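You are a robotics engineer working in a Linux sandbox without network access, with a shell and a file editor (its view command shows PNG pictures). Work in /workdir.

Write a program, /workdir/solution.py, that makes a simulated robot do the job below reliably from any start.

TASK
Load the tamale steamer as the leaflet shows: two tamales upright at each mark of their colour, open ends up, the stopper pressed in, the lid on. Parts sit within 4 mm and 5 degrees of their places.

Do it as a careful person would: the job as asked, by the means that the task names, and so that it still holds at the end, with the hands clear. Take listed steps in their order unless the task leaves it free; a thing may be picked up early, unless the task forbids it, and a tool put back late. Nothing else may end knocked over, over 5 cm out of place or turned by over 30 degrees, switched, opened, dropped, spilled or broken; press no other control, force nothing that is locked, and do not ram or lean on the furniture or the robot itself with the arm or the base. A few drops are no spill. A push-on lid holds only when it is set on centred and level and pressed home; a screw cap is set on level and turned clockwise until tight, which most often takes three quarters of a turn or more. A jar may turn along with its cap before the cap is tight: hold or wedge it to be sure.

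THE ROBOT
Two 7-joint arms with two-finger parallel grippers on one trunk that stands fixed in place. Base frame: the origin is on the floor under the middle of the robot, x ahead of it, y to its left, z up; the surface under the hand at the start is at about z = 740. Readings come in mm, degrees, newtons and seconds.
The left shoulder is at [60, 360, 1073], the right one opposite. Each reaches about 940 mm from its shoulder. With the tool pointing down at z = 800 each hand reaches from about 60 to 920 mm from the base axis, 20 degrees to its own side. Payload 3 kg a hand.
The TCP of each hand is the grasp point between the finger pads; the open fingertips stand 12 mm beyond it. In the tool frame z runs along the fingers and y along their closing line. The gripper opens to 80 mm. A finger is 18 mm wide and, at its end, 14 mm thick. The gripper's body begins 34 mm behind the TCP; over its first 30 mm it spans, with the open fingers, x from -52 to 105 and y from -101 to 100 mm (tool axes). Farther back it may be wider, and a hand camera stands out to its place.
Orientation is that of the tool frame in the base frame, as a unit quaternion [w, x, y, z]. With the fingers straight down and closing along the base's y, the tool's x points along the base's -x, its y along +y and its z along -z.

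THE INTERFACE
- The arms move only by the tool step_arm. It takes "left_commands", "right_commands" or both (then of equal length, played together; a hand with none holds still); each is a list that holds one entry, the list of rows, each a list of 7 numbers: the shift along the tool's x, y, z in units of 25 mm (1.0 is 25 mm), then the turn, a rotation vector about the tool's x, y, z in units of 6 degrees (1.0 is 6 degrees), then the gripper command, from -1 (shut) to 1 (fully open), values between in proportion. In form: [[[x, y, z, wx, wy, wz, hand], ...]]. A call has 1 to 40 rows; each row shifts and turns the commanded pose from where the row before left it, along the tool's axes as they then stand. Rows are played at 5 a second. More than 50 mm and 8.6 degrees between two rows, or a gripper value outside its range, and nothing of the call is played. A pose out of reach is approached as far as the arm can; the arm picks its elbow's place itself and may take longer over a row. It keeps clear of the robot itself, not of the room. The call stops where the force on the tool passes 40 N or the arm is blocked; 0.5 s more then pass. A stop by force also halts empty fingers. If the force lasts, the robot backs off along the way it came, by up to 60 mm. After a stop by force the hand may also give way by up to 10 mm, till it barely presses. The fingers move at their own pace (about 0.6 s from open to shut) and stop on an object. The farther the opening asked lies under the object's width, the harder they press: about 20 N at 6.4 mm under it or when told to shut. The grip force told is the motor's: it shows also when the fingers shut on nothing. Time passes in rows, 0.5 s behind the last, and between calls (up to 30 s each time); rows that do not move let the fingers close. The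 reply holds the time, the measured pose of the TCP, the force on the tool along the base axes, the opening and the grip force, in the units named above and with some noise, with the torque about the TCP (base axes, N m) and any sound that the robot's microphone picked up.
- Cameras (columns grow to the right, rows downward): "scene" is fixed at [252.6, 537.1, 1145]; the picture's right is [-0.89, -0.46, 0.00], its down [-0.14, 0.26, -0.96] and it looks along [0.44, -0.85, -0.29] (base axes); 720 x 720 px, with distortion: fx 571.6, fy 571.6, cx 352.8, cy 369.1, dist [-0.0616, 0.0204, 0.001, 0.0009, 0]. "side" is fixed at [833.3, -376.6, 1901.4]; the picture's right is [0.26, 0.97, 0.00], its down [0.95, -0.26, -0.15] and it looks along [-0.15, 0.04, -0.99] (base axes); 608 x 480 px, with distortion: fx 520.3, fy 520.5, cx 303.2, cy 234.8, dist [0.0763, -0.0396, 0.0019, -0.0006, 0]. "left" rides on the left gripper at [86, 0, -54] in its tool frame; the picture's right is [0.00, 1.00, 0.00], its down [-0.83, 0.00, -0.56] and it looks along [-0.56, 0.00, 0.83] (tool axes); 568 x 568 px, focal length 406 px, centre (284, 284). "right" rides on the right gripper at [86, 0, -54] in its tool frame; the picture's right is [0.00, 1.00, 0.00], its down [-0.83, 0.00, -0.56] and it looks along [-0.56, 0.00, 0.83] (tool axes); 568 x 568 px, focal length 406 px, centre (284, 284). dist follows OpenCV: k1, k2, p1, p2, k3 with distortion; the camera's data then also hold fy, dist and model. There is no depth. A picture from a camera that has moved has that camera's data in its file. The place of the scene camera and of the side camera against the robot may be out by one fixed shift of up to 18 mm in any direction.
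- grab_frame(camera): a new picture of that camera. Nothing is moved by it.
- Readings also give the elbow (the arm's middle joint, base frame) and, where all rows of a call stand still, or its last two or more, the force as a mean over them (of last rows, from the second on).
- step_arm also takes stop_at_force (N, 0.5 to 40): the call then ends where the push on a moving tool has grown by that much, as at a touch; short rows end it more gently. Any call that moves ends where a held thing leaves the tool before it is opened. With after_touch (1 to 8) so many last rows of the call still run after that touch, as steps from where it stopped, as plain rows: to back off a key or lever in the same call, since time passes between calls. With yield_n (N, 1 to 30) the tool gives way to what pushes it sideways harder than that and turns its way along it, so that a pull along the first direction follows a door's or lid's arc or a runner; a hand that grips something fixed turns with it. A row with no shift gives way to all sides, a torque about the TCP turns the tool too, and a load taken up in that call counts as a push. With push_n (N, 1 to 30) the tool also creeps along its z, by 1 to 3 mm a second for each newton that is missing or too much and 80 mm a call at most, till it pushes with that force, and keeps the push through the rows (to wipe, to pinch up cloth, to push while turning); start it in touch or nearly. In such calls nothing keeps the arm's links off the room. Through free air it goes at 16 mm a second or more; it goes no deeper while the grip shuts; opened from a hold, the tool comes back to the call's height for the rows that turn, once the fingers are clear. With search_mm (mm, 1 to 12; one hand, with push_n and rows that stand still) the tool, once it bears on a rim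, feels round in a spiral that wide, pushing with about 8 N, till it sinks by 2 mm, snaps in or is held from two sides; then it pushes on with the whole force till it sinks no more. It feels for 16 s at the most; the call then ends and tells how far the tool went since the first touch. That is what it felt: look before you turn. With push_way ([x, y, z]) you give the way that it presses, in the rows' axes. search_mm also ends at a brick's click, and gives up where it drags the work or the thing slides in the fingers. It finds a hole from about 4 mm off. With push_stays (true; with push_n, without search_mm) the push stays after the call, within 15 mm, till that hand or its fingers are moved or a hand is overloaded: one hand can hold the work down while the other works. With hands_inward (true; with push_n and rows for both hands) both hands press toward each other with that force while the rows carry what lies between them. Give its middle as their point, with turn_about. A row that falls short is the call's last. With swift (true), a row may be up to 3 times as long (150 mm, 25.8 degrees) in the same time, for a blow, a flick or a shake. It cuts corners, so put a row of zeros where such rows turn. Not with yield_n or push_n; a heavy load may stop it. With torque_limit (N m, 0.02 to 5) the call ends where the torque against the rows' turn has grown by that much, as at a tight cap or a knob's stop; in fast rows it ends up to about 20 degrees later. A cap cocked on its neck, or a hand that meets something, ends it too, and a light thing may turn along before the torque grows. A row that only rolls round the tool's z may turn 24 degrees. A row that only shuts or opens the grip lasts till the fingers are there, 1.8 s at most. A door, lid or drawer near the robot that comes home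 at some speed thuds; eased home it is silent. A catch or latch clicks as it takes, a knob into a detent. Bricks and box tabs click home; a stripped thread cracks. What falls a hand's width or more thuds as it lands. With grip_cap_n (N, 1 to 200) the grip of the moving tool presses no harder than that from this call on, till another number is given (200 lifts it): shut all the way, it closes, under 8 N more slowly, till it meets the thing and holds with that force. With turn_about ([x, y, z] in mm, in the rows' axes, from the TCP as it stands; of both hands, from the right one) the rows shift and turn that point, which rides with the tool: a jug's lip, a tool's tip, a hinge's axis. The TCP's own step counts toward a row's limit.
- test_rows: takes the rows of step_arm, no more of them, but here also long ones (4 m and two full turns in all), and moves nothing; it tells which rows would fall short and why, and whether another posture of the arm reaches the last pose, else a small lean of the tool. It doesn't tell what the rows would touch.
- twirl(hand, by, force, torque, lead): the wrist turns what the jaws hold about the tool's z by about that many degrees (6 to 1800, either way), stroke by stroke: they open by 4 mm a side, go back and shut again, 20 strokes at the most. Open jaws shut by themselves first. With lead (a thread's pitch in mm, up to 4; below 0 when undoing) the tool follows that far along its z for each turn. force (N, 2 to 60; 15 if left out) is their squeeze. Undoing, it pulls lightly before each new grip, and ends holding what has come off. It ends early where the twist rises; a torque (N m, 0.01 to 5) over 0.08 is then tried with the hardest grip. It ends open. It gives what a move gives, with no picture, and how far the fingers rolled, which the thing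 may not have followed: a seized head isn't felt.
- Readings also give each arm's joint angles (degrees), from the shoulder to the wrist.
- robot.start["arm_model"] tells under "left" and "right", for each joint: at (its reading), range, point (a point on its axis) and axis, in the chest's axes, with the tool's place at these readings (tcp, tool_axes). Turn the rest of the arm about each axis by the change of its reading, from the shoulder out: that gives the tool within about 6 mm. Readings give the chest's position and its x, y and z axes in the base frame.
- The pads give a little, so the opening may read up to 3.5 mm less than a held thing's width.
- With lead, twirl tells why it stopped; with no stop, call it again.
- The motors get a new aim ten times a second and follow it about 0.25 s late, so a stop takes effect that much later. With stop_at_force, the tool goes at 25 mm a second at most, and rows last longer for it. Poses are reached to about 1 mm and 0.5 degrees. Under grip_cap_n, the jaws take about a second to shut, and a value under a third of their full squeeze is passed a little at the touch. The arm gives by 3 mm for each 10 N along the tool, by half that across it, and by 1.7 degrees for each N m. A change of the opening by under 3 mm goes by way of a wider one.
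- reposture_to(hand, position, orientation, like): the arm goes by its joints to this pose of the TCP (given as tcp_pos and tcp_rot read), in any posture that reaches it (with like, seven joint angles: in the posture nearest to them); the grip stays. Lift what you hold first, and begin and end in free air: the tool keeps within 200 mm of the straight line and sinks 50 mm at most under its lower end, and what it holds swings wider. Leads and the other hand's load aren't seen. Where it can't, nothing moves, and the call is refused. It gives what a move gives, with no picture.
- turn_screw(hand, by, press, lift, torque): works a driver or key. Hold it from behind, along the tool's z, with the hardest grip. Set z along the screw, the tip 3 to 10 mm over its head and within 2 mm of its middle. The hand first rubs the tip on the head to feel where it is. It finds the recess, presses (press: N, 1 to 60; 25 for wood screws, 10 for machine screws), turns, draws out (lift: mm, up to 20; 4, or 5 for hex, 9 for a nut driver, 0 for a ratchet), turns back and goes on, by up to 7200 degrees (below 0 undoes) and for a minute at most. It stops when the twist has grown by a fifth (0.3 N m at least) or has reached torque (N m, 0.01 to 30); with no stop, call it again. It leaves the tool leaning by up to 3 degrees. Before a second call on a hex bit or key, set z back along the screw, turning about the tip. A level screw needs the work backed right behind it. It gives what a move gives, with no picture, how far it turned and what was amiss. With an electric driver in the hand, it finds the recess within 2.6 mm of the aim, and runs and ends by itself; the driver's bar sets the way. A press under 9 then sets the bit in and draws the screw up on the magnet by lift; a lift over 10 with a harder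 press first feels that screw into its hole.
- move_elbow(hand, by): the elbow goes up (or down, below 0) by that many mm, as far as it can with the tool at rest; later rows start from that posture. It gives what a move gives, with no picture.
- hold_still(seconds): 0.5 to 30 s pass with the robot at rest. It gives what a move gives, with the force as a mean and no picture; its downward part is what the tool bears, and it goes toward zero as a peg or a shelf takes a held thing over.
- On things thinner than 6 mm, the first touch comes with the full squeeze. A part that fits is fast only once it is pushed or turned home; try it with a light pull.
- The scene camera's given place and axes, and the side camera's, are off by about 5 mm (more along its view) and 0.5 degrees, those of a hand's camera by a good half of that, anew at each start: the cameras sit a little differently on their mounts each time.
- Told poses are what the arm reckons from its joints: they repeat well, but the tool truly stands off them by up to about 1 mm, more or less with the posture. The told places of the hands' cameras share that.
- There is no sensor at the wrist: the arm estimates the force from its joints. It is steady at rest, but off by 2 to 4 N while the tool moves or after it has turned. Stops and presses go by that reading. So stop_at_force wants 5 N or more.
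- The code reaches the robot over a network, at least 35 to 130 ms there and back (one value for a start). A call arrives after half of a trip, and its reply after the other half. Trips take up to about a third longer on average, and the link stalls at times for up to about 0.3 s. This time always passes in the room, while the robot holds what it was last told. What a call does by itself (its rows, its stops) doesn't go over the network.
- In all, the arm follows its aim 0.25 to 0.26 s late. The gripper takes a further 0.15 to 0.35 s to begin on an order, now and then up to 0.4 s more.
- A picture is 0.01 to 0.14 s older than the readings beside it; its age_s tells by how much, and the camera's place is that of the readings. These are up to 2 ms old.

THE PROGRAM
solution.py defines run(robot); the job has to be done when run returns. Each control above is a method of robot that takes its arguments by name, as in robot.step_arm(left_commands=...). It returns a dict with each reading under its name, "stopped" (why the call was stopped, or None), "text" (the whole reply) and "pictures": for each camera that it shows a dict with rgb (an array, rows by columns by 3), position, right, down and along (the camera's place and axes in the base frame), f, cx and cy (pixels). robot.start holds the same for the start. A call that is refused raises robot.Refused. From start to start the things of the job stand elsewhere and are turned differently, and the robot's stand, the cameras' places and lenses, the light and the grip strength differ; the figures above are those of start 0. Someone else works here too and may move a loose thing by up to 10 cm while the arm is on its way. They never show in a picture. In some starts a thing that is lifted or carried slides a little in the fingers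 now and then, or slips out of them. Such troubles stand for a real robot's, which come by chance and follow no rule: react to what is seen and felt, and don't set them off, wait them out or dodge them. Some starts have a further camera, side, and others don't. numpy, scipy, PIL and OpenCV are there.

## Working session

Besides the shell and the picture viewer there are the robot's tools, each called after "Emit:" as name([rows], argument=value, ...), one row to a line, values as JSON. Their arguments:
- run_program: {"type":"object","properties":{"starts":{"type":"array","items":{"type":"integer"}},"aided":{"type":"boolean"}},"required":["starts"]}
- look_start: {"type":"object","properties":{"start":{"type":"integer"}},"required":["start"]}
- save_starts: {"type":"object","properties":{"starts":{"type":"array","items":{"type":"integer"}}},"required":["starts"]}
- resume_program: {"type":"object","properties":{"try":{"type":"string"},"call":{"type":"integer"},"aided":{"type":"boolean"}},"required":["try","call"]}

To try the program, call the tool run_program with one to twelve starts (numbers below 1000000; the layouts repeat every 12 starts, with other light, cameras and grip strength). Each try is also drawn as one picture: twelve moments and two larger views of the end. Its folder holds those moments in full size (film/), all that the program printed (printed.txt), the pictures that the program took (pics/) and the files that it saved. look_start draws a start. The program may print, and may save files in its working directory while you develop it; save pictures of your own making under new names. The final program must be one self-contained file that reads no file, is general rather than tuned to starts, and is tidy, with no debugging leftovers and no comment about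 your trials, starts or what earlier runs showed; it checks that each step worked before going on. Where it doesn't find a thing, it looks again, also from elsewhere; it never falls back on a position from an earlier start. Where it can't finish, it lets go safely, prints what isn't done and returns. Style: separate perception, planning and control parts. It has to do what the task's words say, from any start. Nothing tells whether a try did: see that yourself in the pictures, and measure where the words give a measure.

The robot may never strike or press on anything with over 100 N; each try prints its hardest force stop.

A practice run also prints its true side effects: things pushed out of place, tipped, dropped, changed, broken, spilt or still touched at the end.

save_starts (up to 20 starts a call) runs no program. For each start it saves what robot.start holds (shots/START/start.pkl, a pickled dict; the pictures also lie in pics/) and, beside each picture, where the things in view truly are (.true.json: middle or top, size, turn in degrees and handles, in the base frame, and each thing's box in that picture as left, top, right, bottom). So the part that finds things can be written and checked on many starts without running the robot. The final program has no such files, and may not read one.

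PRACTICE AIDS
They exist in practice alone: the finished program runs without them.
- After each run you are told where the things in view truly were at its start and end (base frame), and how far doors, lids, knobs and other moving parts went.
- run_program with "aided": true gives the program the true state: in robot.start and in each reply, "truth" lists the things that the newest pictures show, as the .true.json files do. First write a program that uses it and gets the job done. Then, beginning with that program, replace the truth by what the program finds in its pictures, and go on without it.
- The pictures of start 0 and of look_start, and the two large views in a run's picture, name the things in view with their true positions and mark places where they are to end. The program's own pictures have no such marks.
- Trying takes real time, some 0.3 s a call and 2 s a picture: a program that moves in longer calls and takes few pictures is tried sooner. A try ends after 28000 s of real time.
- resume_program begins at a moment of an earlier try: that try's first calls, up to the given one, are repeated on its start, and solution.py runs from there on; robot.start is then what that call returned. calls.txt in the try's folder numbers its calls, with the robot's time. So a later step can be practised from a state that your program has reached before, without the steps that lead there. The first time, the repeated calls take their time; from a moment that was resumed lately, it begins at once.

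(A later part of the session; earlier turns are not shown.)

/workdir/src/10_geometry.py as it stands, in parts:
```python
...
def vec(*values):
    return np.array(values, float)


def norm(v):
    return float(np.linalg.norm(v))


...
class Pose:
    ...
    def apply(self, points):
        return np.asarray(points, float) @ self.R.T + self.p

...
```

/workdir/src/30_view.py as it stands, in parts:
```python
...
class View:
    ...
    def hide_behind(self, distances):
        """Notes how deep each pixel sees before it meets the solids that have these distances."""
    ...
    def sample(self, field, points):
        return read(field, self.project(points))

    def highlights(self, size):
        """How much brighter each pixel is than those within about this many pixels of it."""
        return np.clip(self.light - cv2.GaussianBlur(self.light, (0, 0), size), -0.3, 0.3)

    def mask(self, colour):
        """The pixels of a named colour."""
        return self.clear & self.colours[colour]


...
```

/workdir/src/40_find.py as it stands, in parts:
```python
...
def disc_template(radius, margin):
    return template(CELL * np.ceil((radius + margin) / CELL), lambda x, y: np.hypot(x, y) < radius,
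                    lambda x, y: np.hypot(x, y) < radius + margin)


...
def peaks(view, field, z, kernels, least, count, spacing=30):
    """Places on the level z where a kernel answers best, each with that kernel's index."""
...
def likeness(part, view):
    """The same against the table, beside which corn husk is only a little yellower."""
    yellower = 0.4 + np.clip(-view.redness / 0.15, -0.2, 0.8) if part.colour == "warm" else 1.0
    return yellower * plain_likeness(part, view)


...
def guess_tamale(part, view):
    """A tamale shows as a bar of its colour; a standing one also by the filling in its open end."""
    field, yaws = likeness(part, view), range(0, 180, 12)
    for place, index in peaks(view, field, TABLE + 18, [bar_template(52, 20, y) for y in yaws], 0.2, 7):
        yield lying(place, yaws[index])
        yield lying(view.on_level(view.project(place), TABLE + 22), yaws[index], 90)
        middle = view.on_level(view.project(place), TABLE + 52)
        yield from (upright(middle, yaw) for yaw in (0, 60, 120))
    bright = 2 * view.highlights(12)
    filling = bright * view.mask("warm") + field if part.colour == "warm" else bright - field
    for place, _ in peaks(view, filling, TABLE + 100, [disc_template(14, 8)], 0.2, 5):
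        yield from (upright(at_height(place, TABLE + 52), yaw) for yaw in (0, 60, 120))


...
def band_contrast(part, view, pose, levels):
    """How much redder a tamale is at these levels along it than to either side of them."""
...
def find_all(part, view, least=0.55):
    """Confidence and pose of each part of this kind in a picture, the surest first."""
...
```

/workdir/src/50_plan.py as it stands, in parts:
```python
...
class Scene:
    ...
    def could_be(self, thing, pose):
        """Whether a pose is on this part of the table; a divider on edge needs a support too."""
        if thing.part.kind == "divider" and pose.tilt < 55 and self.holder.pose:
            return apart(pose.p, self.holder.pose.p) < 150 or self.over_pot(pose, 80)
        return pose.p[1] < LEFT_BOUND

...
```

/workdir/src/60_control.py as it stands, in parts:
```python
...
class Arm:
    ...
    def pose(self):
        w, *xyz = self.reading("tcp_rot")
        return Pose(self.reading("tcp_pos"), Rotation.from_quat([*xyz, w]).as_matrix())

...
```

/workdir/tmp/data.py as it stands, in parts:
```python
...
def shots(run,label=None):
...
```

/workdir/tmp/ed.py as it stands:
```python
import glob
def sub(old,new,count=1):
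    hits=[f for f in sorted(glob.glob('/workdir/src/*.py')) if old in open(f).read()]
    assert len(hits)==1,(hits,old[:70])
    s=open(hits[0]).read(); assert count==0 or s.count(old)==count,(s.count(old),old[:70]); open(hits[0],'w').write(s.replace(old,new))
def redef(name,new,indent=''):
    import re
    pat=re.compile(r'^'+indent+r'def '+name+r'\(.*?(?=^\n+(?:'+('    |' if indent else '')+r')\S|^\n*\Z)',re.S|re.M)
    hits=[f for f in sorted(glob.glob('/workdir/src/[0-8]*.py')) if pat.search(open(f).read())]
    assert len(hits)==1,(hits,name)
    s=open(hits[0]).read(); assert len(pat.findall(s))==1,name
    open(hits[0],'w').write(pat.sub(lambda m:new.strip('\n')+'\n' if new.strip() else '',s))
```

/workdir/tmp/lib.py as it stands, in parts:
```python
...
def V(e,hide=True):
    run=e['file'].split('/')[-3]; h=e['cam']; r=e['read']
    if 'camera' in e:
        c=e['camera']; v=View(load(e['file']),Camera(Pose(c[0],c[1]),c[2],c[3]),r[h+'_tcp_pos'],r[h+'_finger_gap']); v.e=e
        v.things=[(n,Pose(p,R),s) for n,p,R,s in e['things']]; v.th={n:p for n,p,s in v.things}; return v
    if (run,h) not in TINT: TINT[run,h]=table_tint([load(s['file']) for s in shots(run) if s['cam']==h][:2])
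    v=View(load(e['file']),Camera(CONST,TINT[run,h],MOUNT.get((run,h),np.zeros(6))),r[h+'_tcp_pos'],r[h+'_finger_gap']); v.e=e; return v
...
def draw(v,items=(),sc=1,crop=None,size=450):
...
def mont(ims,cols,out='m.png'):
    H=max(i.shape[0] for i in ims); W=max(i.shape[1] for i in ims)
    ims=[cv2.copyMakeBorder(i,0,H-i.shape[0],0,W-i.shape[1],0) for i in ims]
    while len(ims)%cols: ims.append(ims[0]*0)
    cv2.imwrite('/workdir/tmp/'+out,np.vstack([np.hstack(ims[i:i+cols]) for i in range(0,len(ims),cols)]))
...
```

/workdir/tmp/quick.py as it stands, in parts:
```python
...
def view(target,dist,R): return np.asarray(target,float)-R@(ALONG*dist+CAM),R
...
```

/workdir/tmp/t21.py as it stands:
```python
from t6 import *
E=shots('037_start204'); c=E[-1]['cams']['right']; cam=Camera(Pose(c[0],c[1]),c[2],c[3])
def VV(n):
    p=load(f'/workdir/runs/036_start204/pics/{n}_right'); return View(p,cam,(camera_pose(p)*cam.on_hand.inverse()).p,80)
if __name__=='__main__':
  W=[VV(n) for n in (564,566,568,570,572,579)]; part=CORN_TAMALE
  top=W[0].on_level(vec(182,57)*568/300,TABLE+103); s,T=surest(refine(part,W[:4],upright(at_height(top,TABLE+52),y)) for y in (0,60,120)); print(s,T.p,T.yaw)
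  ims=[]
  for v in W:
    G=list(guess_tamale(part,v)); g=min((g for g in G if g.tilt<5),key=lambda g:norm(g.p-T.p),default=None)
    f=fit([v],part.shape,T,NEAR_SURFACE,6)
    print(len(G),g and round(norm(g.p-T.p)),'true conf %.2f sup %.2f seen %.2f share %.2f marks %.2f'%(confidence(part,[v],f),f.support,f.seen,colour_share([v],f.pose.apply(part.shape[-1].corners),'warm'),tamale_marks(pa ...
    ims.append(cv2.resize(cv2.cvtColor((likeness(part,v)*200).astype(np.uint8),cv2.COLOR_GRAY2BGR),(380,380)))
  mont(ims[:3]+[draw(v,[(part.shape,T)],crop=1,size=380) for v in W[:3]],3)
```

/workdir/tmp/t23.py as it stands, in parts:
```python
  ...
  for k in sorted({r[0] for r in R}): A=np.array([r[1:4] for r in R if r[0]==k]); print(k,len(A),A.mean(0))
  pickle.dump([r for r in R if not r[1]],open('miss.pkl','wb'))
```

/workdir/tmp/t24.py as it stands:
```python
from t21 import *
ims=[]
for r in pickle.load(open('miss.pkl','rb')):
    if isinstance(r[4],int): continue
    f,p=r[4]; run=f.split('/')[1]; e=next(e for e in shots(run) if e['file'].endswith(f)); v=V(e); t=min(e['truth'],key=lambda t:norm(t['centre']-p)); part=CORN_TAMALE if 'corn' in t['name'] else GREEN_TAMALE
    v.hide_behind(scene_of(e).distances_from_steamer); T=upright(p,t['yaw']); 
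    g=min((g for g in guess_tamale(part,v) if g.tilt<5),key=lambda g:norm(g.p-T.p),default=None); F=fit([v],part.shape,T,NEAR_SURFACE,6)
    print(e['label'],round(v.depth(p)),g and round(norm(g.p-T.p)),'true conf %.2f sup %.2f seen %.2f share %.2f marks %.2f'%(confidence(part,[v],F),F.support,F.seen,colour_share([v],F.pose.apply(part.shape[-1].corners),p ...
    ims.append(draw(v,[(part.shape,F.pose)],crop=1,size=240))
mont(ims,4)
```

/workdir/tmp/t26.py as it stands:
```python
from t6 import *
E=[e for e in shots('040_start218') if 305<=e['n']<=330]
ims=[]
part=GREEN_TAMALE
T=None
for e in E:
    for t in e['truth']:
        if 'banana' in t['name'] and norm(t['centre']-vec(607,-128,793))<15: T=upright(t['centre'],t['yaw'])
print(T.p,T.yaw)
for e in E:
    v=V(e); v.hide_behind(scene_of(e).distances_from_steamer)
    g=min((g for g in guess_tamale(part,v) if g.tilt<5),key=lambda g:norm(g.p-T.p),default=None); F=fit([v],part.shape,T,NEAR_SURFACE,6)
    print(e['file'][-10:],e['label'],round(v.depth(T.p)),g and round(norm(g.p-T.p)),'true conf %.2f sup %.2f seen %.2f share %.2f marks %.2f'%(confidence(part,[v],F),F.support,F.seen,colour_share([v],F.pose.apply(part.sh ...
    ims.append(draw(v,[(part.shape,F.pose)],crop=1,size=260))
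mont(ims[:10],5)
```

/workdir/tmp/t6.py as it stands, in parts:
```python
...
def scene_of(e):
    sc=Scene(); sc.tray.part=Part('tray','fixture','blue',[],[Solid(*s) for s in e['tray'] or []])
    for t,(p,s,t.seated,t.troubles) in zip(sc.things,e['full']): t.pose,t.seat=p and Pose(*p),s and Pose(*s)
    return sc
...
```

```bash
cd /workdir/tmp; cat > t27.py <<'EOF'
from t6 import *
e=next(e for e in shots('040_start218') if e['file'].endswith('354_right')); v=V(e); v.hide_behind(scene_of(e).distances_from_steamer); part=GREEN_TAMALE
field=likeness(part,v); bright=2*v.highlights(12)
for name,f in (('b-f',bright-field),('-f',-field),('b',bright),('warm',v.mask('warm')*1.-field+bright)):
    print(name,[p[:2].round() for p,_ in peaks(v,f,TABLE+100,[disc_template(14,8)],0.2,9)])
mont([cv2.cvtColor((np.clip(f*.4+.5,0,1)*255).astype(np.uint8),cv2.COLOR_GRAY2BGR) for f in (bright-field,bright*v.mask('warm')-field)],2)
EOF
python3 t27.py
```

```text
b-f [array([ 785., -200.]), array([725., 205.]), array([752., 250.]), array([658.,  20.]), array([ 785., -272.]), array([915., 312.]), array([ 605., -130.]), array([ 918., -168.]), array([615.,  48.])]
-f [array([ 605., -130.]), array([ 760., -210.]), array([ 858., -308.]), array([ 720., -175.])]
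b [array([725., 205.]), array([752., 250.]), array([ 782., -200.]), array([658.,  20.]), array([ 785., -272.]), array([915., 312.]), array([ 918., -168.]), array([615.,  48.]), array([ 722., -295.])]
warm [array([725., 205.]), array([725., 152.]), array([862., 150.]), array([ 605., -130.]), array([ 920., -168.]), array([ 922., -305.]), array([920., 265.]), array([898., 205.]), array([615.,  50.])]
```

View /workdir/tmp/m.png

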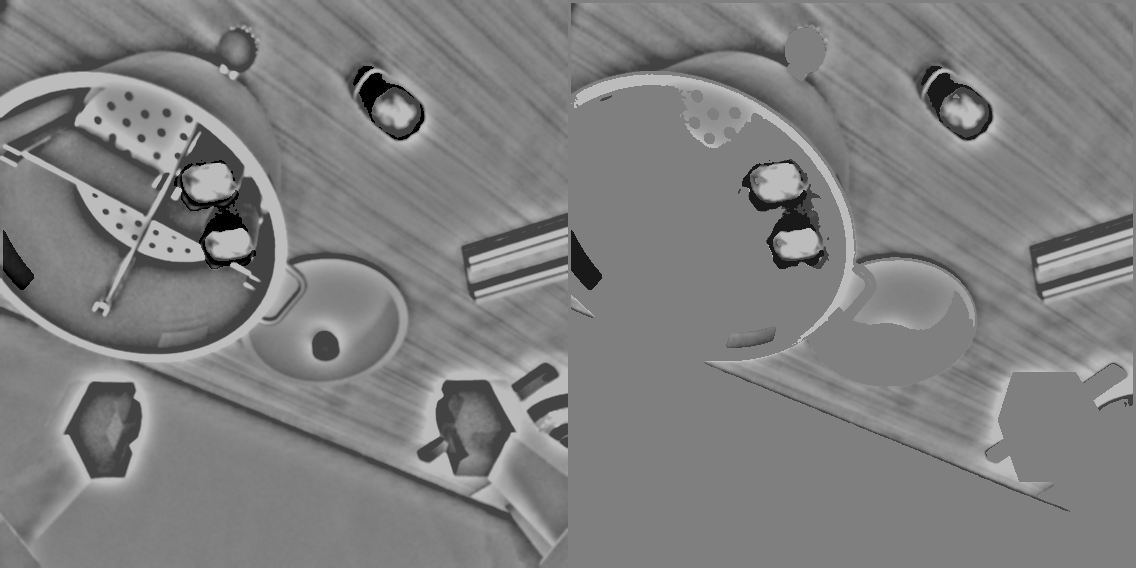

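```bash
cd /workdir/tmp; python3 - <<'EOF'
from ed import *
sub('''if part.colour == "warm" else bright - field''','''if part.colour == "warm" else bright / 3 - field''')
EOF
sed -i 's/  pickle.dump(\[r for r in R if not r\[1\]\]/  print([r[4] for r in R if r[2]])\n  pickle.dump([r for r in R if not r[1]]/' t23.py; python3 t23.py; python3 t24.py
```

```text
('green', 0) 38 [0.89 0.03 1.29]
('green', 1) 44 [1.   0.   1.28]
('warm', 0) 27 [0.89 0.04 2.65]
('warm', 1) 33 [0.97 0.03 2.03]
[('uns/027_start52/pics/662_right', array([ 557., -118.,  792.])), ('uns/034_start65/pics/491_right', array([440.,  21., 792.])), ('ns/038_start210/pics/517_right', array([ 682., -417.,  757.]))]
close_view 260 2 true conf 0.46 sup 0.89 seen 1.00 share 1.00 marks 0.03 [(0.46, 1, 0)]
search 583 4 true conf 0.97 sup 0.97 seen 1.00 share 0.77 marks 1.00 [(0.79, 10, 0)]
stand_in_pot 551 27 true conf 0.56 sup 0.68 seen 1.00 share 0.67 marks 0.66 [(0.69, 162, 90), (0.59, 53, 90), (0.54, 94, 90), (0.51, 25, 0)]
close_view 165 2 true conf 0.63 sup 0.67 seen 0.72 share 0.36 marks 0.87 [(0.82, 119, 0), (0.64, 2, 0)]
close_view 222 37 true conf 0.21 sup 0.40 seen 1.00 share 0.99 marks 0.02 [(0.63, 55, 90), (0.6, 13, 90), (0.43, 111, 0)]
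close_view 255 3 true conf 0.50 sup 0.82 seen 1.00 share 1.00 marks 0.23 [(0.53, 1, 0)]
close_view 290 94 true conf 0.47 sup 0.47 seen 0.88 share 0.10 marks 1.00 []
```

View /workdir/tmp/m.png

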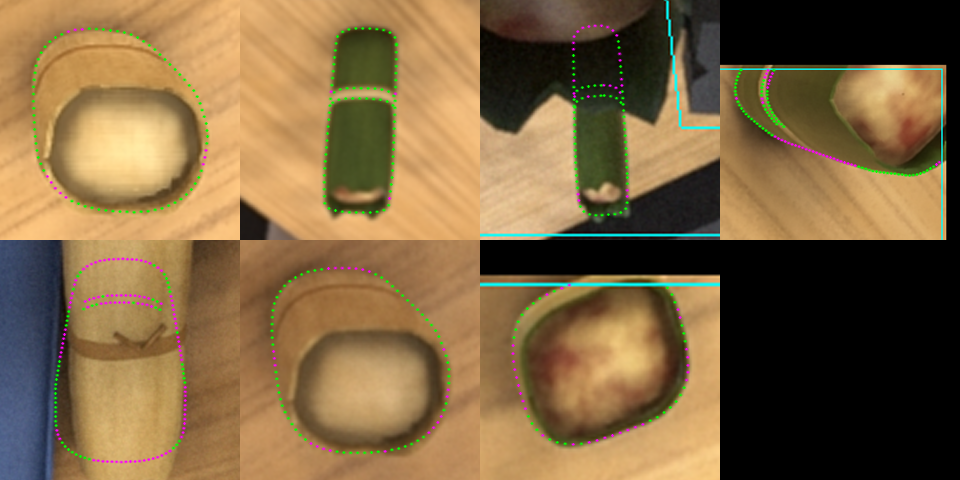

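```bash
cd /workdir/tmp; python3 - <<'EOF'
from ed import *
redef('tamale_marks','''
def filling_contrast(part, view, pose):
    """How much brighter the middle of a tamale's open end is than its edge."""
    middle, *edges = (np.median(view.sample(view.light, pose.apply(part.top[0].corners * vec(size, size, 1))))
                      for size in (0.3, 0.9, 1.1))
    return middle - min(edges)


def tamale_marks(part, views, pose):
    """From 0 to 1: how plainly the tie or the filling shows where this pose puts them."""
    tie = np.mean([band_contrast(part, view, pose, TAMALE_BAND)[0] for view in views]) / 0.025
    filling = np.mean([filling_contrast(part, view, pose) for view in views]) / 0.35
    return np.clip(max(tie, filling * (pose.tilt < 45)), 0, 1)
''')
EOF
python3 t23.py; python3 t24.py; python3 t26.py
```

```text
('green', 0) 38 [0.92 0.03 1.35]
('green', 1) 44 [1.   0.   1.51]
('warm', 0) 27 [1.   0.15 2.57]
('warm', 1) 33 [0.97 0.06 2.13]
[('uns/027_start52/pics/662_right', array([ 557., -118.,  792.])), ('s/031_start110/pics/1160_right', array([ 561., -220.,  792.])), ('uns/034_start63/pics/801_right', array([ 533., -176.,  756.])), ('uns/034_start65/pics/491_right', array([440.,  21., 792.])), ('ns/035_start69/pics/1047_right', array([ 440., -140.,  792.])), ('ns/035_start69/pics/1072_right', array([ 440., -140.,  792.])), ('ns/038_start210/pics/517_right', array([ 682., -417.,  757.]))]
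search 583 4 true conf 0.97 sup 0.97 seen 1.00 share 0.77 marks 1.00 [(0.79, 10, 0)]
stand_in_pot 551 27 true conf 0.68 sup 0.68 seen 1.00 share 0.67 marks 1.00 [(0.69, 162, 90), (0.59, 53, 90), (0.54, 94, 90), (0.46, 27, 0), (0.43, 55, 0)]
close_view 222 37 true conf 0.40 sup 0.40 seen 1.00 share 0.99 marks 1.00 [(0.63, 55, 90), (0.6, 13, 90), (0.44, 109, 0), (0.41, 95, 0)]
close_view 290 94 true conf 0.47 sup 0.47 seen 0.88 share 0.10 marks 1.00 []
[ 607. -129.  792.] 89.99999999999999
/352_right look_into_pot 321 1 true conf 0.88 sup 0.88 seen 0.97 share 0.58 marks 1.00 [(0.78, 3, 0)]
/354_right close_view 317 2 true conf 0.70 sup 0.70 seen 1.00 share 0.28 marks 1.00 [(0.7, 1, 0)]
/356_right close_view 338 1 true conf 0.68 sup 0.68 seen 1.00 share 0.34 marks 1.00 [(0.69, 2, 0)]
/358_right close_view 290 94 true conf 0.47 sup 0.47 seen 0.88 share 0.10 marks 1.00 []
/360_right close_view 383 1 true conf 0.87 sup 0.87 seen 1.00 share 0.53 marks 1.00 [(0.87, 1, 0)]
/363_right search 332 1 true conf 0.71 sup 0.71 seen 1.00 share 0.31 marks 1.00 [(0.71, 1, 0)]
/365_right search 248 95 true conf 0.00 sup 0.00 seen 0.00 share 0.00 marks 0.00 []
/367_right search 453 2 true conf 0.85 sup 0.85 seen 1.00 share 0.61 marks 1.00 [(0.85, 1, 0)]
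/369_right close_view 222 2 true conf 0.92 sup 0.92 seen 1.00 share 0.57 marks 1.00 [(0.92, 1, 0), (0.43, 59, 90)]
/371_right close_view 222 1 true conf 0.76 sup 0.76 seen 1.00 share 0.44 marks 1.00 [(0.78, 2, 0)]
```

```bash
cd /workdir/tmp; cat > t28.py <<'EOF'
from t6 import *
ims=[]
for f,part in [('027_start52/pics/662',0),('031_start110/pics/1160',1),('034_start63/pics/801',1),('034_start65/pics/491',0),('035_start69/pics/1047',1),('035_start69/pics/1072',1),('038_start210/pics/517',1)]:
  e=next(e for e in shots(f.split('/')[0]) if f in e['file']); v=V(e); sc=scene_of(e); v.hide_behind(sc.distances_from_steamer)
  for part in (GREEN_TAMALE,CORN_TAMALE):
    for s,q in find_all(part,v,.66):
        ok=any(norm(q.p-t['centre'])<25 for t in e['truth'])
        th=next(t for t in sc.tamales if t.part is part)
        if q.tilt<45 or not ok: print(f[-12:],e['label'],part.colour,ok,round(s,2),q.p.round(),round(q.tilt),'could',sc.could_be(th,q),'fill %.2f tie %.3f'%(filling_contrast(part,v,q),band_contrast(part,v,q,TAMALE_BAND)[0]))
        if not ok: ims.append(draw(v,[(part.shape,q)],sc=.55))
mont(ims,4)
EOF
python3 t28.py
```

```text
t52/pics/662 look_into_pot warm True 0.96 [ 557. -117.  792.] 0 could True fill 0.66 tie 0.048
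t52/pics/662 look_into_pot warm False 0.67 [ 676. -398.  762.] 90 could True fill 1.14 tie 0.022
10/pics/1160 close_view green True 0.78 [ 441. -219.  792.] 0 could True fill 0.71 tie -0.034
10/pics/1160 close_view warm False 0.84 [ 842. -206.  792.] 0 could True fill 0.51 tie -0.002
10/pics/1160 close_view warm True 0.84 [ 560. -219.  792.] 0 could True fill 0.45 tie 0.058
t63/pics/801 close_view warm False 0.67 [ 694. -280.  792.] 0 could True fill 0.69 tie -0.002
t65/pics/491 stand_in_pot green False 0.69 [324. 128. 758.] 90 could True fill 0.02 tie 0.032
69/pics/1047 close_view green True 0.8 [502. -63. 792.] 0 could True fill 0.36 tie 0.083
69/pics/1047 close_view green False 0.71 [418.  -1. 762.] 90 could True fill 0.01 tie 0.037
69/pics/1047 close_view warm True 0.93 [ 440. -140.  792.] 0 could True fill 0.15 tie 0.039
69/pics/1047 close_view warm False 0.69 [ 728. -266.  792.] 0 could True fill 0.59 tie -0.081
69/pics/1072 close_view green False 0.81 [436.  41. 762.] 90 could True fill 0.12 tie 0.052
69/pics/1072 close_view warm True 0.98 [ 440. -141.  792.] 0 could True fill 0.22 tie 0.060
69/pics/1072 close_view warm False 0.69 [ 701. -252.  792.] 0 could True fill 0.63 tie -0.038
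210/pics/517 close_view warm False 0.68 [ 504. -659.  758.] 90 could True fill -0.04 tie 0.097
```

View /workdir/tmp/m.png

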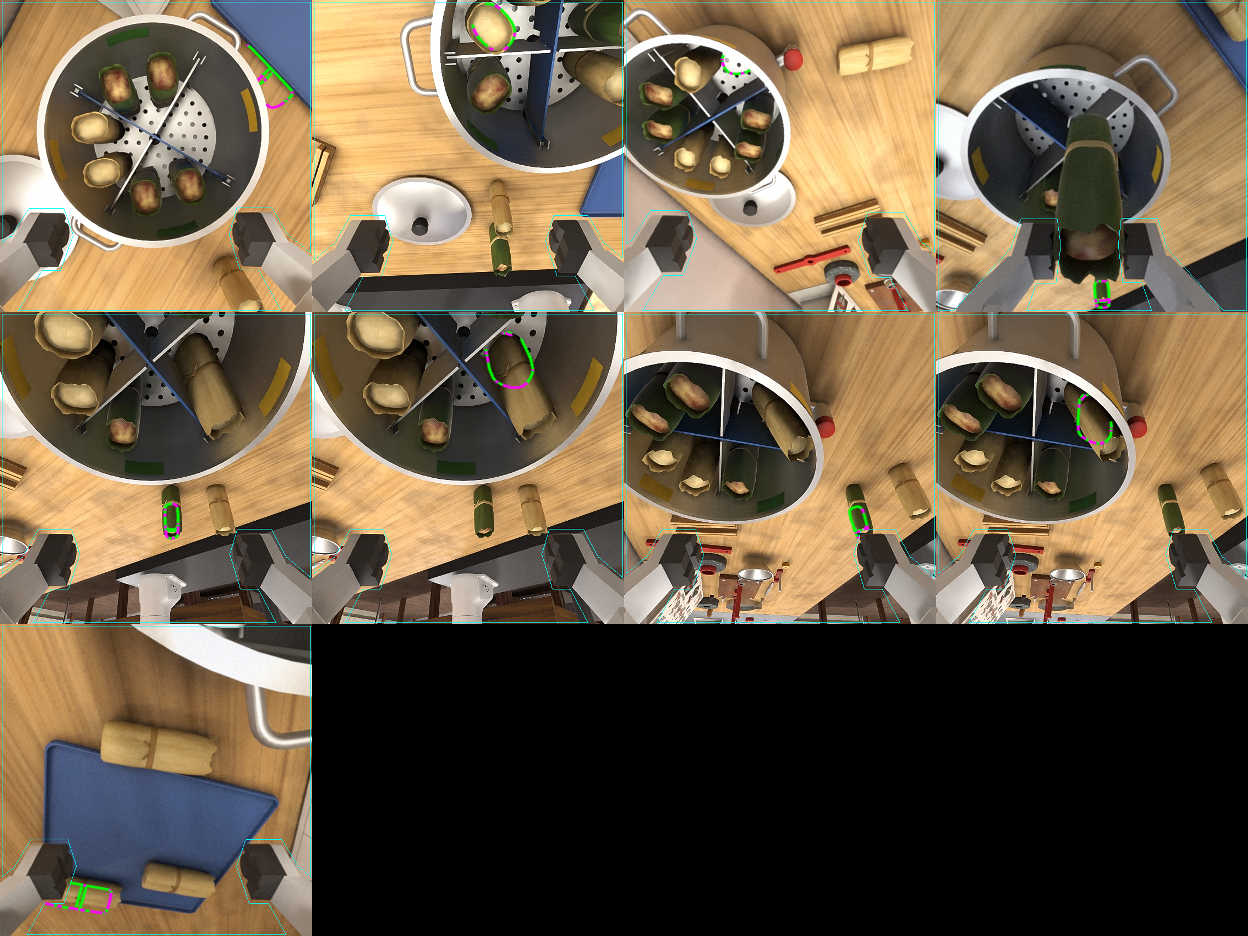

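```bash
cd /workdir; cat src/50_plan.py | head -c 29800
```

```text
# ======================================================================================
# Planning
# ======================================================================================

OTHER = {"left": "right", "right": "left"}
HOME = {"left": Pose((420, 380, 1100), DOWN), "right": Pose((420, -400, 1100), DOWN)}
# The highest that a route goes, and the y beyond which the table is someone else's.
CEILING, LEFT_BOUND = 1130, 340
SEARCH_POSES = {
    "left": [Pose((620, 290, 1050), tool_axes(-70)), Pose((600, 60, 1060), tool_axes(-10)),
             Pose((430, 200, 1100), DOWN), Pose((720, 180, 1060), tool_axes(-120))],
    "right": [Pose((515, -560, 1080), DOWN), Pose((640, -250, 1100), DOWN),
              Pose((430, -150, 1100), DOWN), Pose((420, -520, 1100), tool_axes(0, -10)),
              Pose((700, -20, 1060), tool_axes(20)), Pose((760, -440, 1060), tool_axes(40))]}
# Places on the table where a part may be set down to be gripped anew, the handiest first.
STAGING = sorted((vec(x, y, TABLE) for x in (440, 500, 560) for y in range(-300, 101, 80)),
                 key=lambda spot: apart(spot, (500, -70)))

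# Where a divider changes hands and where the right hand takes it: one that the left hand holds
# by its end, and one that it has picked up flat.
DIVIDER_END_GRIP = Pose((-78, 0, 26), tool_axes(0, 28))
END_HANDOVER = upright(vec(590, -10, 940), -50), Pose((16, 0, 37), tool_axes(180))
FLAT_HANDOVER = upright(vec(580, -20, 930), -10).turned(X * 50), Pose((-74, 0, 37), tool_axes(0))
PLATE_WIDTHS = (0.5, 3)
# Height, opening and finger gaps for a grip on a knob; depth and radius for one on a skirt.
KNOB_GRIPS = {RACK.name: (57, 46, (12, 18)), LID.name: (46, 56, (27, 35))}
SKIRT_GRIPS = {RACK.name: (6, 79), LID.name: (-2.5, 92)}
# An upturned rack or lid changes hands on edge at this place, its knob toward the right hand.
DISC_HANDOVER = Pose((520, 20, 960), tool_axes(-90, 90))

# widths: the finger gaps that show a hold; probe: how much lower the tips feel for the table;
# slack: how closely the fingers pass the thing itself.
Grasp = namedtuple("Grasp", "hand opening widths probe slack", defaults=(0, np.inf))
# One way onward for a part: a hand, its possible grasps, and the tilt at which to set the part
# down again, or READY if it can then be loaded.
Move = namedtuple("Move", "side grasps tilt")
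READY, AS_HELD = "ready", "as held"


class Thing:
    """A part on the table, in a hand or in the pot; pose is None while it isn't found."""

    def __init__(self, part):
        self.part, self.pose, self.seat = part, None, part and SEATS.get(part.name)
        self.seated = self.snapped = False
        self.troubles = self.moves = 0

    @property
    def skin(self):
        """Points on its surface, in its own frame."""
        rings = [ring(solid.round, side * solid.half[2], 24) + solid.centre
                 for solid in self.part.solids if solid.round == solid.half[0] for side in (-1, 1)]
        return np.vstack(rings or [piece.corners for piece in self.part.shape[-1:]])

    def distances(self, points, hollow=False):
        """Signed distance of each point from it."""
        local, nearest = self.pose.inverse().apply(points), np.inf
        for solid in self.part.solids:
            x, y, z = (abs(local - solid.centre) - solid.half).T
            sideways = past_corner(x + solid.round, y + solid.round) - solid.round
            if hollow and solid.bore:
                sideways = np.maximum(sideways, solid.bore - solid.round - sideways)
            nearest = np.minimum(nearest, past_corner(sideways, z))
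        return nearest


class Scene:
    """The steamer's parts in the leaflet's order, and what else stands on the table."""

    def __init__(self):
        self.parts = list(map(Thing, [STOPPER, RACK, WIDE_DIVIDER, NARROW_DIVIDER,
                                      *[GREEN_TAMALE] * 4, *[CORN_TAMALE] * 4, LID]))
        self.stopper, self.rack, self.wide, self.narrow, *self.tamales, self.lid = self.parts
        self.pot, self.holder, self.leaflet, self.tray = map(Thing, (POT, HOLDER, LEAFLET, None))
        self.things = [self.pot, self.holder, self.leaflet, self.tray, *self.parts]

    def twins(self, thing):
        return [other for other in self.parts if other.part is thing.part and other is not thing]

    def seat_of(self, thing):
        return self.pot.pose * thing.seat

    def over_pot(self, pose, margin=0.0):
        return bool(self.pot.pose and pose and apart(pose.p, self.pot.pose.p) < POT_BORE + margin)

    def distances_from_each(self, points, ignore=None, hollow=False):
        """Distance of each point from each thing; unless hollow, the pot counts as full."""
        found = [thing.distances(points, hollow) for thing in self.things
                 if thing.pose and thing is not ignore and (hollow or not thing.seated)]
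        return np.array(found + [np.full(len(points), np.inf)])

    def distances(self, points, ignore=None, hollow=False):
        return self.distances_from_each(points, ignore, hollow).min(axis=0)

    def could_be(self, thing, pose):
        """Whether a pose is on this part of the table; a divider on edge needs a support too."""
        if thing.part.kind == "divider" and pose.tilt < 55 and self.holder.pose:
            return apart(pose.p, self.holder.pose.p) < 150 or self.over_pot(pose, 80)
        return pose.p[1] < LEFT_BOUND

    def could_rest(self, thing, pose):
        """Whether at this pose a thing would touch something without sinking into it."""
        skin = pose.apply(thing.skin)
        gap = min(self.distances(skin, thing, hollow=True).min(), skin[:, 2].min() - TABLE)
        return abs(gap) < 14 and self.could_be(thing, pose)

    def distances_from_steamer(self, points):
        return np.min([t.distances(points, True) for t in self.things if t.seated or t is self.pot], axis=0)

    def tamales_beside(self, thing):
        """The tamales that stand in their places close to a thing, the nearest first."""
        gaps = {other: thing.distances(other.pose.p) for other in self.tamales if other.seated}
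        return sorted((other for other in gaps if gaps[other] < 45), key=gaps.get)

    def amiss(self, besides=None):
        """The parts that lie in or on the pot, but not in their places."""
        return [thing for thing in self.parts
                if thing is not besides and not thing.seated and self.over_pot(thing.pose, 10)]

    def next_part(self):
        """What lies amiss in the pot, from the top down; else what the leaflet asks for next."""
        waiting = [thing for thing in self.parts if not thing.seated]
        if self.amiss():
            return max(self.amiss(), key=lambda thing: (-(thing.troubles // 3), thing.pose.p[2]))
        return min((thing for thing in waiting if thing.part is waiting[0].part), default=None,
                   key=lambda thing: (thing.troubles // 4, thing.seat is None,
                                      apart(thing.pose.p, STAGING[0]) if thing.pose else np.inf))


def hand_yaw(hand):
    return wrap(bearing(hand.R[:, 1]) - 90)


class ArmModel:
    """One arm's kinematics, to tell which poses it reaches with joint travel to spare."""

    def __init__(self, start, side):
        model = start["arm_model"][side]
        chest = Pose(start["chest position"], np.transpose(start["chest axes"]))
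        self.points = chest.apply(model["point"])
        self.axes = np.array([unit(chest.R @ axis) for axis in model["axis"]])
        self.tool = chest * Pose(model["tcp"], np.transpose(model["tool_axes"]))
        self.angles = vec(*model["at"])
        self.low, self.high = np.transpose(model["range"]) + vec(5, -5)[:, None]
        self.low[2:4], self.high[2:4] = (-45, 36), (45, 158)
        self.shoulder = self.points[0]

    def forward(self, angles):
        motion, points, axes = Pose(np.zeros(3)), [], []
        turns = turn(self.axes * (angles - self.angles)[:, None])
        for point, axis, R in zip(self.points, self.axes, turns):
            points.append(motion.apply(point))
            axes.append(motion.R @ axis)
            motion = motion * Pose(point - R @ point, R)
        return motion * self.tool, np.array(points), np.array(axes)

    def yaw_in_range(self, hand):
        """The hand's yaw, counted so that it lies within the last joint's travel."""
        sense = -np.sign(self.axes[6] @ self.tool.R[:, 2])
        middle = bearing(hand.p - self.shoulder) + sense * (self.low[6] + self.high[6]) / 2
        return middle + wrap(hand_yaw(hand) - middle)

    def solve(self, hand):
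        """Elbow-up joint angles and joint positions for a hand pose, or None."""
        azimuth = bearing(hand.p - self.shoulder)
        roll = (azimuth - self.yaw_in_range(hand)) * np.sign(self.axes[6] @ self.tool.R[:, 2])
        angles = vec(azimuth * np.sign(self.axes[0, 2]), 15, 0, 120, 0, 45, roll)
        for _ in range(25):
            tool, points, axes = self.forward(angles)
            error = np.concatenate([(hand.p - tool.p) / 300, np.radians(turn_vector(hand.R @ tool.R.T))])
            if norm(error) < 0.003:
                return angles, points
            slopes = np.hstack([np.cross(axes, tool.p - points) / 300, axes])
            step = np.degrees(slopes @ np.linalg.solve(slopes.T @ slopes + 0.002 * np.eye(6), error))
            angles = np.clip(angles + step / max(1, abs(step).max() / 25), self.low, self.high)
        return None


class Planner:
    """Chooses hand poses and routes for one arm among the known things."""

    def __init__(self, model, scene, other_home):
        self.model, self.scene, self.other_home = model, scene, other_home
        self.failed = []

    def clearances(self, hand, gap, thing=None, grip=None):
        """The hand's clearance from each thing but this one; with a grip, the held thing's too."""
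        points = hand.apply(np.vstack([PALM, *on_both_fingers(FINGER, gap)]))
        above_table = points[:, 2].min() > TABLE + 1.5
        if grip:
            points = np.vstack([points, (hand * grip).apply(thing.skin)])
        return np.where(above_table, self.scene.distances_from_each(points, thing).min(1), -np.inf)

    def room(self, hand, gap, thing=None, grip=None):
        return self.clearances(hand, gap, thing, grip).min()

    def room_from_above(self, grasp, thing):
        """Clearance on the way down to a grasp of this thing; the fingers' counts threefold."""
        heights, pot = vec(0, 15, 30, 45, 75)[:, None, None] * Z, self.scene.pot
        palm, fingers = ((grasp.hand.apply(points) + heights).reshape(-1, 3)
                         for points in (PALM, np.vstack(on_both_fingers(FINGER, grasp.opening))))
        if (min(palm[:, 2].min(), fingers[:, 2].min()) < TABLE + 1.5
                or pot.distances(fingers, hollow=True).min() < 0 or pot.distances(palm).min() < -1):
            return -np.inf
        distances = partial(self.scene.distances, ignore=thing, hollow=True)
        return min(distances(palm).min(), 3 * distances(fingers).min(), 3 * grasp.slack)

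    def reaches(self, hand, thing):
        """Whether the arm gets there clear of all but this thing, even if its elbow swings."""
        solution = self.model.solve(hand)
        if solution is None:
            return False
        elbow, wrist, last = solution[1][[3, 5, 6]]
        spine = np.vstack([np.linspace(elbow, wrist, 6), np.linspace(last, hand.apply(Z * -240), 6)])
        swung = last + turn(np.outer((-20, 20), hand.R[:, 2])) @ (wrist - last)
        room = self.scene.distances(np.vstack([spine, swung]), thing).min()
        return (min(room, spine[:, 2].min() - TABLE) > 58
                and min(apart(point, self.other_home) for point in spine) > 215)

    def usable(self, thing, hands, rooms, least, ample):
        """Indices of the usable hand poses: those with ample room in their order, then tighter ones."""
        rooms = np.minimum(rooms, ample)
        return (index for index in np.argsort(-rooms, kind="stable")
                if rooms[index] >= least and self.reaches(hands[index], thing))

    def viewpoint(self, thing, target, distance, yaws):
        """A hand pose that shows the target from nearly overhead, if it can with nothing between."""
        pitches = (12, 0, 25) if self.scene.over_pot(thing.pose) else (0, 15, 30)
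        for margin, pitch, farther, yaw in product((20, -np.inf), pitches, (0, 90), yaws):
            hand = aim_camera(target, distance + farther, tool_axes(yaw, pitch), 8)
            sight = np.linspace(target, hand.apply(CAMERA), 16)[5:]
            if (self.scene.distances(sight, thing, hollow=True).min() > margin
                    and self.room(hand, 80) > 20 and self.reaches(hand, thing)):
                return hand
        return None

    def grasp(self, thing, candidates, least=3):
        """The best of these grasps, leaving out those that have failed twice."""
        fresh = [grasp for grasp in candidates
                 if sum(alike(grasp.hand, failed, 4, 7) for failed in self.failed) < 2]
        rooms = [self.room_from_above(grasp, thing) for grasp in fresh]
        usable = self.usable(thing, [grasp.hand for grasp in fresh], rooms, least, 12)
        return next((fresh[i] for i in usable), None)

    def resting_places(self, thing, grip, tilt, yaws):
        """Hand poses that rest the held thing on free spots, its axis at the given tilt."""
        hands = []
        for spot, yaw in product(STAGING, yaws):
            R = tool_axes(yaw) if tilt is AS_HELD else attitude(grip, tilt, yaw)
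            lowest = (Pose(np.zeros(3), R) * grip).apply(thing.skin)[:, 2].min()
            hands.append(Pose(at_height(spot - R @ grip.p, TABLE + max(-lowest, 14)), R))
        rooms = [self.room(hand, 80, thing, grip) for hand in hands]
        return (hands[i] for i in self.usable(thing, hands, rooms, 15, 45))

    def line(self, start, goal):
        """Poses along a straight line, turning the way that the wrist can."""
        yaws = [self.model.yaw_in_range(hand) for hand in (start, goal)]
        first, last = (turn(Z * -yaw) @ hand.R for yaw, hand in zip(yaws, (start, goal)))
        lean = turn_vector(first.T @ last)
        count = max(norm(goal.p - start.p) / 38, np.hypot(yaws[1] - yaws[0], norm(lean)) / 7.5)
        return [Pose(start.p + (goal.p - start.p) * t,
                     turn(Z * np.interp(t, (0, 1), yaws)) @ first @ turn(lean * t))
                for t in np.linspace(0, 1, int(count) + 2)[1:]]

    def way_out(self, start, clearances):
        """The nearest pose beside the start with nothing overhead, such as a handle of the pot."""
        least = np.minimum(clearances(start) - 2, 8)
        for shift in (0, *ring(30.0, count=12), *ring(60.0, count=12)):
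            aside = start + shift
            way = [start + shift / 2] + [aside + Z * up for up in range(0, 160, 12)]
            if all(all(clearances(hand) >= least) for hand in way) and self.model.solve(aside):
                return aside
        return start

    def route(self, start, goal, gap, thing=None, grip=None):
        """The lowest clear way, straight or round the robot's side of the pot; else the clearest."""
        clearances = partial(self.clearances, gap=gap, thing=thing, grip=grip)
        start = self.way_out(start, clearances) if thing else start
        margins = np.clip(np.minimum(clearances(start), clearances(goal)) - 2, 14, 25)
        routes = []
        for height in (*np.arange(min(start.p[2], goal.p[2]), CEILING, 35), CEILING):
            up, over = (hand.at_height(max(hand.p[2], height)) for hand in (start, goal))
            direct = self.line(up, over)
            middle = direct[len(direct) // 2]
            front = middle + X * min(0, 500 - middle.p[0])
            for way in (direct, self.line(up, front) + self.line(front, over)):
                spare = min((clearances(hand) - margins).min() for hand in (up, *way))
                routes.append((spare, [start, up, *way, goal]))
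                if spare >= 0:
                    return routes[-1][1]
        return surest(routes)[1]


def aim_camera(target, distance, R, above=0.0):
    """Hand pose with the target at this distance, that many degrees above the picture's middle."""
    sight = turn(Y * (above - 34.3)) @ Z
    return Pose(target - R @ (CAMERA + sight * distance), R)


def attitude(grip, tilt, yaw):
    """Hand orientation at this yaw that brings a held thing's axis to the given tilt."""
    axis = DOWN @ grip.R[:, 2]
    forward = np.degrees(np.arctan2(axis[0], axis[2]))
    return tool_axes(yaw, min((wrap(forward - side * tilt) for side in (1, -1)), key=abs))


def around(yaw, step=20):
    """All headings, those nearest to yaw first."""
    return [yaw + offset for offset in sorted(range(-180, 180, step), key=abs)]


def resting_yaws(side, grip, tilt):
    """Hand yaws at which to set a thing down so that the next grasp comes easily."""
    if side == "left":
        return (-60, -40, -80, -110, -20)
    if tilt == 90:
        backward = 180 * ((DOWN @ grip.R[:, 2])[0] < 0)
        return [along + backward for along in (60, 40, 80, 20, 100, 0)]
    return (155, 135, 115, 95, 60, 20)


def viewing_yaws(thing):
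    """Hand yaws for two close looks at a thing, the second near that of its grasp."""
    pose = thing.pose
    if thing.part.kind == "divider" and pose.tilt < 55:
        return wrap(pose.yaw, 180) + vec(80, 35) * (1 if thing.part is WIDE_DIVIDER else -1)
    if thing.part.kind != "tamale":
        return -25, 45
    return (bearing(pose.R[:, 2]) if nearest_rest(pose) == 90 else pose.yaw) + vec(-80, 0)


def nearer_hand_first(thing):
    to_the_left = thing.pose.p[1] > 80 if thing.pose else thing.part.kind == "divider"
    return ("left", "right") if to_the_left else ("right", "left")


def nearest_rest(pose):
    """The tilt of a part that stands, lies or stands on its head, whichever it is nearest to."""
    return 0 if pose.tilt < 35 else 90 if pose.tilt < 145 else 180


def grasps_at(point, yaws, pitches, opening, widths, probe=0):
    return [Grasp(Pose(point, tool_axes(yaw, pitch)), opening, widths, probe)
            for pitch, yaw in product(pitches, yaws)]


def square_to(pose, grasps):
    """Grasps that were laid out for an upright part, leaning as this part does."""
    lean = turn(unit(np.cross(Z, pose.R[:, 2])) * pose.tilt)
    return [grasp._replace(hand=Pose(grasp.hand.p, lean @ grasp.hand.R)) for grasp in grasps]


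def end_grasps(thing, widths):
    """Grasps of a standing tamale's upper end from all sides, opened no wider than need be."""
    standing = thing.pose.turned(X * nearest_rest(thing.pose))
    end = standing.apply(thing.skin[thing.skin[:, 2] > 30])
    middle = at_height(end.mean(0), standing.apply(Z * 51)[2])
    for swing, ahead, aside in product(around(0, 10), (0, 3, -3, 6, -6, 9, -9), (0, 2, -2)):
        hand = Pose(middle, tool_axes(standing.yaw + swing)) * Pose((ahead, aside, 0))
        slack = 4 - abs(aside) - abs(wrap(swing, 90)) / 30 - max(abs(ahead) - 6, 0) / 3
        yield Grasp(hand, np.ptp(end @ hand.R[:, 1]) + 7, widths, slack=slack)


def tamale_moves(thing):
    """A tamale is laid in the open, stood up by a leaning hand, then taken by its open end."""
    pose, narrow, either = thing.pose, (27, 34), (27, 46)
    along, rest = bearing(pose.R[:, 2]), nearest_rest(pose)
    if rest == 0:
        grasps = grasps_at(pose.apply(Z * 50), (pose.yaw, pose.yaw + 180), (0,), 52, narrow)
        yield Move("right", square_to(pose, grasps), READY)
    elif rest == 180:
        yield Move("right", grasps_at(pose.apply(Z * -10), around(pose.yaw, 90), (50,), 62, either), 90)
    elif abs(pose.tilt - 90) < 4 and min(apart(pose.p, spot) for spot in STAGING) < 50:
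        yield Move("right", grasps_at(pose.apply(Z * 10) + Z * 2, (along,), (-40,), 60, either), 0)
    if rest != 90:
        yield Move("right", list(end_grasps(thing, either)), rest)
    for opening, height in ((54, 7), (47, 7), (47, 16)) if 8 < pose.tilt < 172 else ():
        choices = product((0, 18, -18, 36, -36), (0, 14, -14, 28, -28, 40, -40, 48, -48))
        yield Move("right", [grasp for pitch, shift in choices for grasp in grasps_at(
            pose.apply(Z * shift) + Z * height, (along, along + 180), (pitch,), opening, either)
            if thing.distances(grasp.hand.apply(PALM)).min() > 3], rest)


def stopper_moves(thing):
    """The hand must lean to stay off the pot, and grip high for its tips to clear the filler."""
    pose, cap, plug = thing.pose, (23, 29), (17, 29)
    if nearest_rest(pose) == 0:
        yield Move("right", grasps_at(pose.p + Z * 15.5, around(40), (35,), 46, cap), READY)
        yield Move("right", grasps_at(pose.p + Z * 11, around(40), (0, 18), 42, cap), 0)
    elif nearest_rest(pose) == 180:
        yield Move("right", grasps_at(pose.p + Z * 12, around(60), (36,), 46, plug), 96)
        yield Move("right", grasps_at(pose.p + Z * 11, around(40), (0, 18), 42, plug), 180)
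    else:
        point, along = pose.apply(Z * 8) + Z * 3, bearing(pose.R[:, 2])
        yield Move("right", grasps_at(point + heading(along) * 6, (along,), (-46,), 46, cap), READY)
        yield Move("right", grasps_at(point, (along, along + 180), (0, 18, -18), 42, cap), 90)


def disc_moves(thing):
    """The right hand loads the rack or the lid by its knob; upside down it is taken by its skirt."""
    pose = thing.pose
    if pose.tilt < 90:
        height, opening, widths = KNOB_GRIPS[thing.part.name]
        top, offsets = pose * Pose(Z * height), [0]
        ways = ("right", (0,), READY), ("left", (30, 15, -30), 0), ("right", (30, -30), 0)
    else:
        depth, radius = SKIRT_GRIPS[thing.part.name]
        top, offsets = (pose * Pose(Z * depth)).turned(X * 180), [radius, -radius]
        opening, widths = 15, (0.5, 6)
        ways = ("left", (0,), READY), ("right", (0, 30, -30), 180), ("left", (30, -30), 180)
    for side, pitches, tilt in ways:
        yaws = around(45 if side == "right" else -25)
        grasps = square_to(top, grasps_at(top.p, yaws, pitches, opening, widths))
        yield Move(side, [grasp._replace(hand=grasp.hand * Pose(Y * offset))
                          for grasp, offset in product(grasps, offsets)
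                          if abs(grasp.hand.R[2, 1]) < 0.45], tilt)


def divider_moves(thing):
    """A standing divider is taken by its end, a flat one between its notch and its top edge."""
    pose = thing.pose
    if pose.tilt < 55:
        for end in sorted((pose, pose.turned(Z * 180)), key=lambda end: -end.R[0, 0]):
            yield Move("left", [Grasp(end * DIVIDER_END_GRIP, 24, PLATE_WIDTHS)], READY)
        yield Move("right", [Grasp(pose * Pose((x, 0, z), tool_axes(yaw)), 24, PLATE_WIDTHS)
                             for z, x, yaw in product((37, 48), (16, 60, -60), (0, 180))], READY)
    elif abs(pose.R[2, 1]) > 0.85:
        face = Pose(pose.apply(Z * 14.5), pose.R).turned(X * -90 * np.sign(pose.R[2, 1]))
        grasps = [Grasp(face * Pose(Z * 14, tool_axes(yaw)), 62, (47, 53), 6) for yaw in (0, 180)]
        yield from (Move("left", grasps, READY), Move("right", grasps, AS_HELD))


MOVES = {"stopper": stopper_moves, "disc": disc_moves, "divider": divider_moves, "tamale": tamale_moves}


def choose_move(planners, thing):
    """The best move and grasp for a thing; failing any with room, one that brushes its neighbours."""
    for least, move in product((3, -9), MOVES[thing.part.kind](thing)):
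        grasp = planners[move.side].grasp(thing, move.grasps, least)
        if grasp:
            return move, grasp
    return None, None


def can_be_taken(planners, thing, pose, moves):
    """Whether one of a thing's first few moves would have a grasp if it were at this pose."""
    before, thing.pose = thing.pose, pose
    free = any(planners[move.side].grasp(thing, move.grasps[:3])
               for move in islice(MOVES[thing.part.kind](thing), moves))
    thing.pose = before
    return free


def choose_resting_places(planners, side, thing, grip, tilt):
    """Hand poses for setting a thing down, first those from which its best move can follow."""
    def places(tilt):
        return planners[side].resting_places(thing, grip, tilt, resting_yaws(side, grip, tilt))

    ways = [180 * (grip.R[2, 2] > 0)] if thing.part.kind == "disc" else [tilt, 90, AS_HELD]
    yield from (hand for hand in places(ways[0]) if can_be_taken(planners, thing, hand * grip, 1))
    for way in ways:
        yield from places(way)


def pressing_grasps(thing, way):
    """Poses from which shut fingertips feel for the top of a thing, to draw it this way."""
    column = thing.pose.p + way * 76 * (thing.part.kind == "disc") + np.outer(np.arange(80, -40, -1), Z)
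    top = column[np.argmax(thing.distances(column) < 0.5)]
    yaws = [bearing(-way) + swing for swing in (0, -15, 15, -35, 35, -90, 90)]
    return grasps_at(top + Z * 28, yaws, (30, 38, 15, 0, 48), 0, None, probe=24)


def choose_drag(planners, scene, thing):
    """The hand, its pose and the shortest shift that frees a thing; else a shift into the open."""
    start, skin = thing.pose, thing.pose.apply(thing.skin)
    least = min(8, scene.distances(skin, thing).min() - 1)
    ways = [heading(yaw) for yaw in around(bearing(STAGING[0] - start.p), 10)]
    shifts = [way * length for length, way in product((18, 35, 60, 100), ways)
              if all(scene.distances(skin + way * length * t, thing).min() >= least for t in (0.2, 0.5, 1))]
    freeing = (shift for shift in shifts if can_be_taken(planners, thing, start + shift * 0.6, 3))
    for shift in chain(freeing, sorted(shifts, key=lambda shift: -shift @ ways[0])):
        for side, planner in planners.items():
            stroke = np.linspace(-14 * Z, shift + unit(shift) * 25 - 14 * Z, 4)
            grasp = planner.grasp(thing, [
                grasp for grasp in pressing_grasps(thing, unit(shift))
                if all(planner.room(grasp.hand + step, 0, thing) > 2 for step in stroke)])
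            if grasp:
                return side, grasp, shift
    return None, None, None


def seating_pose(seat, grip, yaw):
    """Hand pose at about this yaw that holds a gripped part upright with its origin at the seat."""
    return upright(seat, yaw - hand_yaw(grip.inverse())) * grip.inverse()


def tamale_seats(diagonals):
    """The two places at each of these marks, in the pot's frame."""
    return [upright(np.zeros(3), diagonal) * Pose(TAMALE_SEAT * vec(1, side, 1))
            for diagonal in diagonals for side in (1, -1)]


def with_finger_room(seat):
    """A tamale's place, shifted slightly away from its neighbour's."""
    return seat * Pose(Y * 1.3 * np.sign(seat.p @ seat.R[:, 1]))
```

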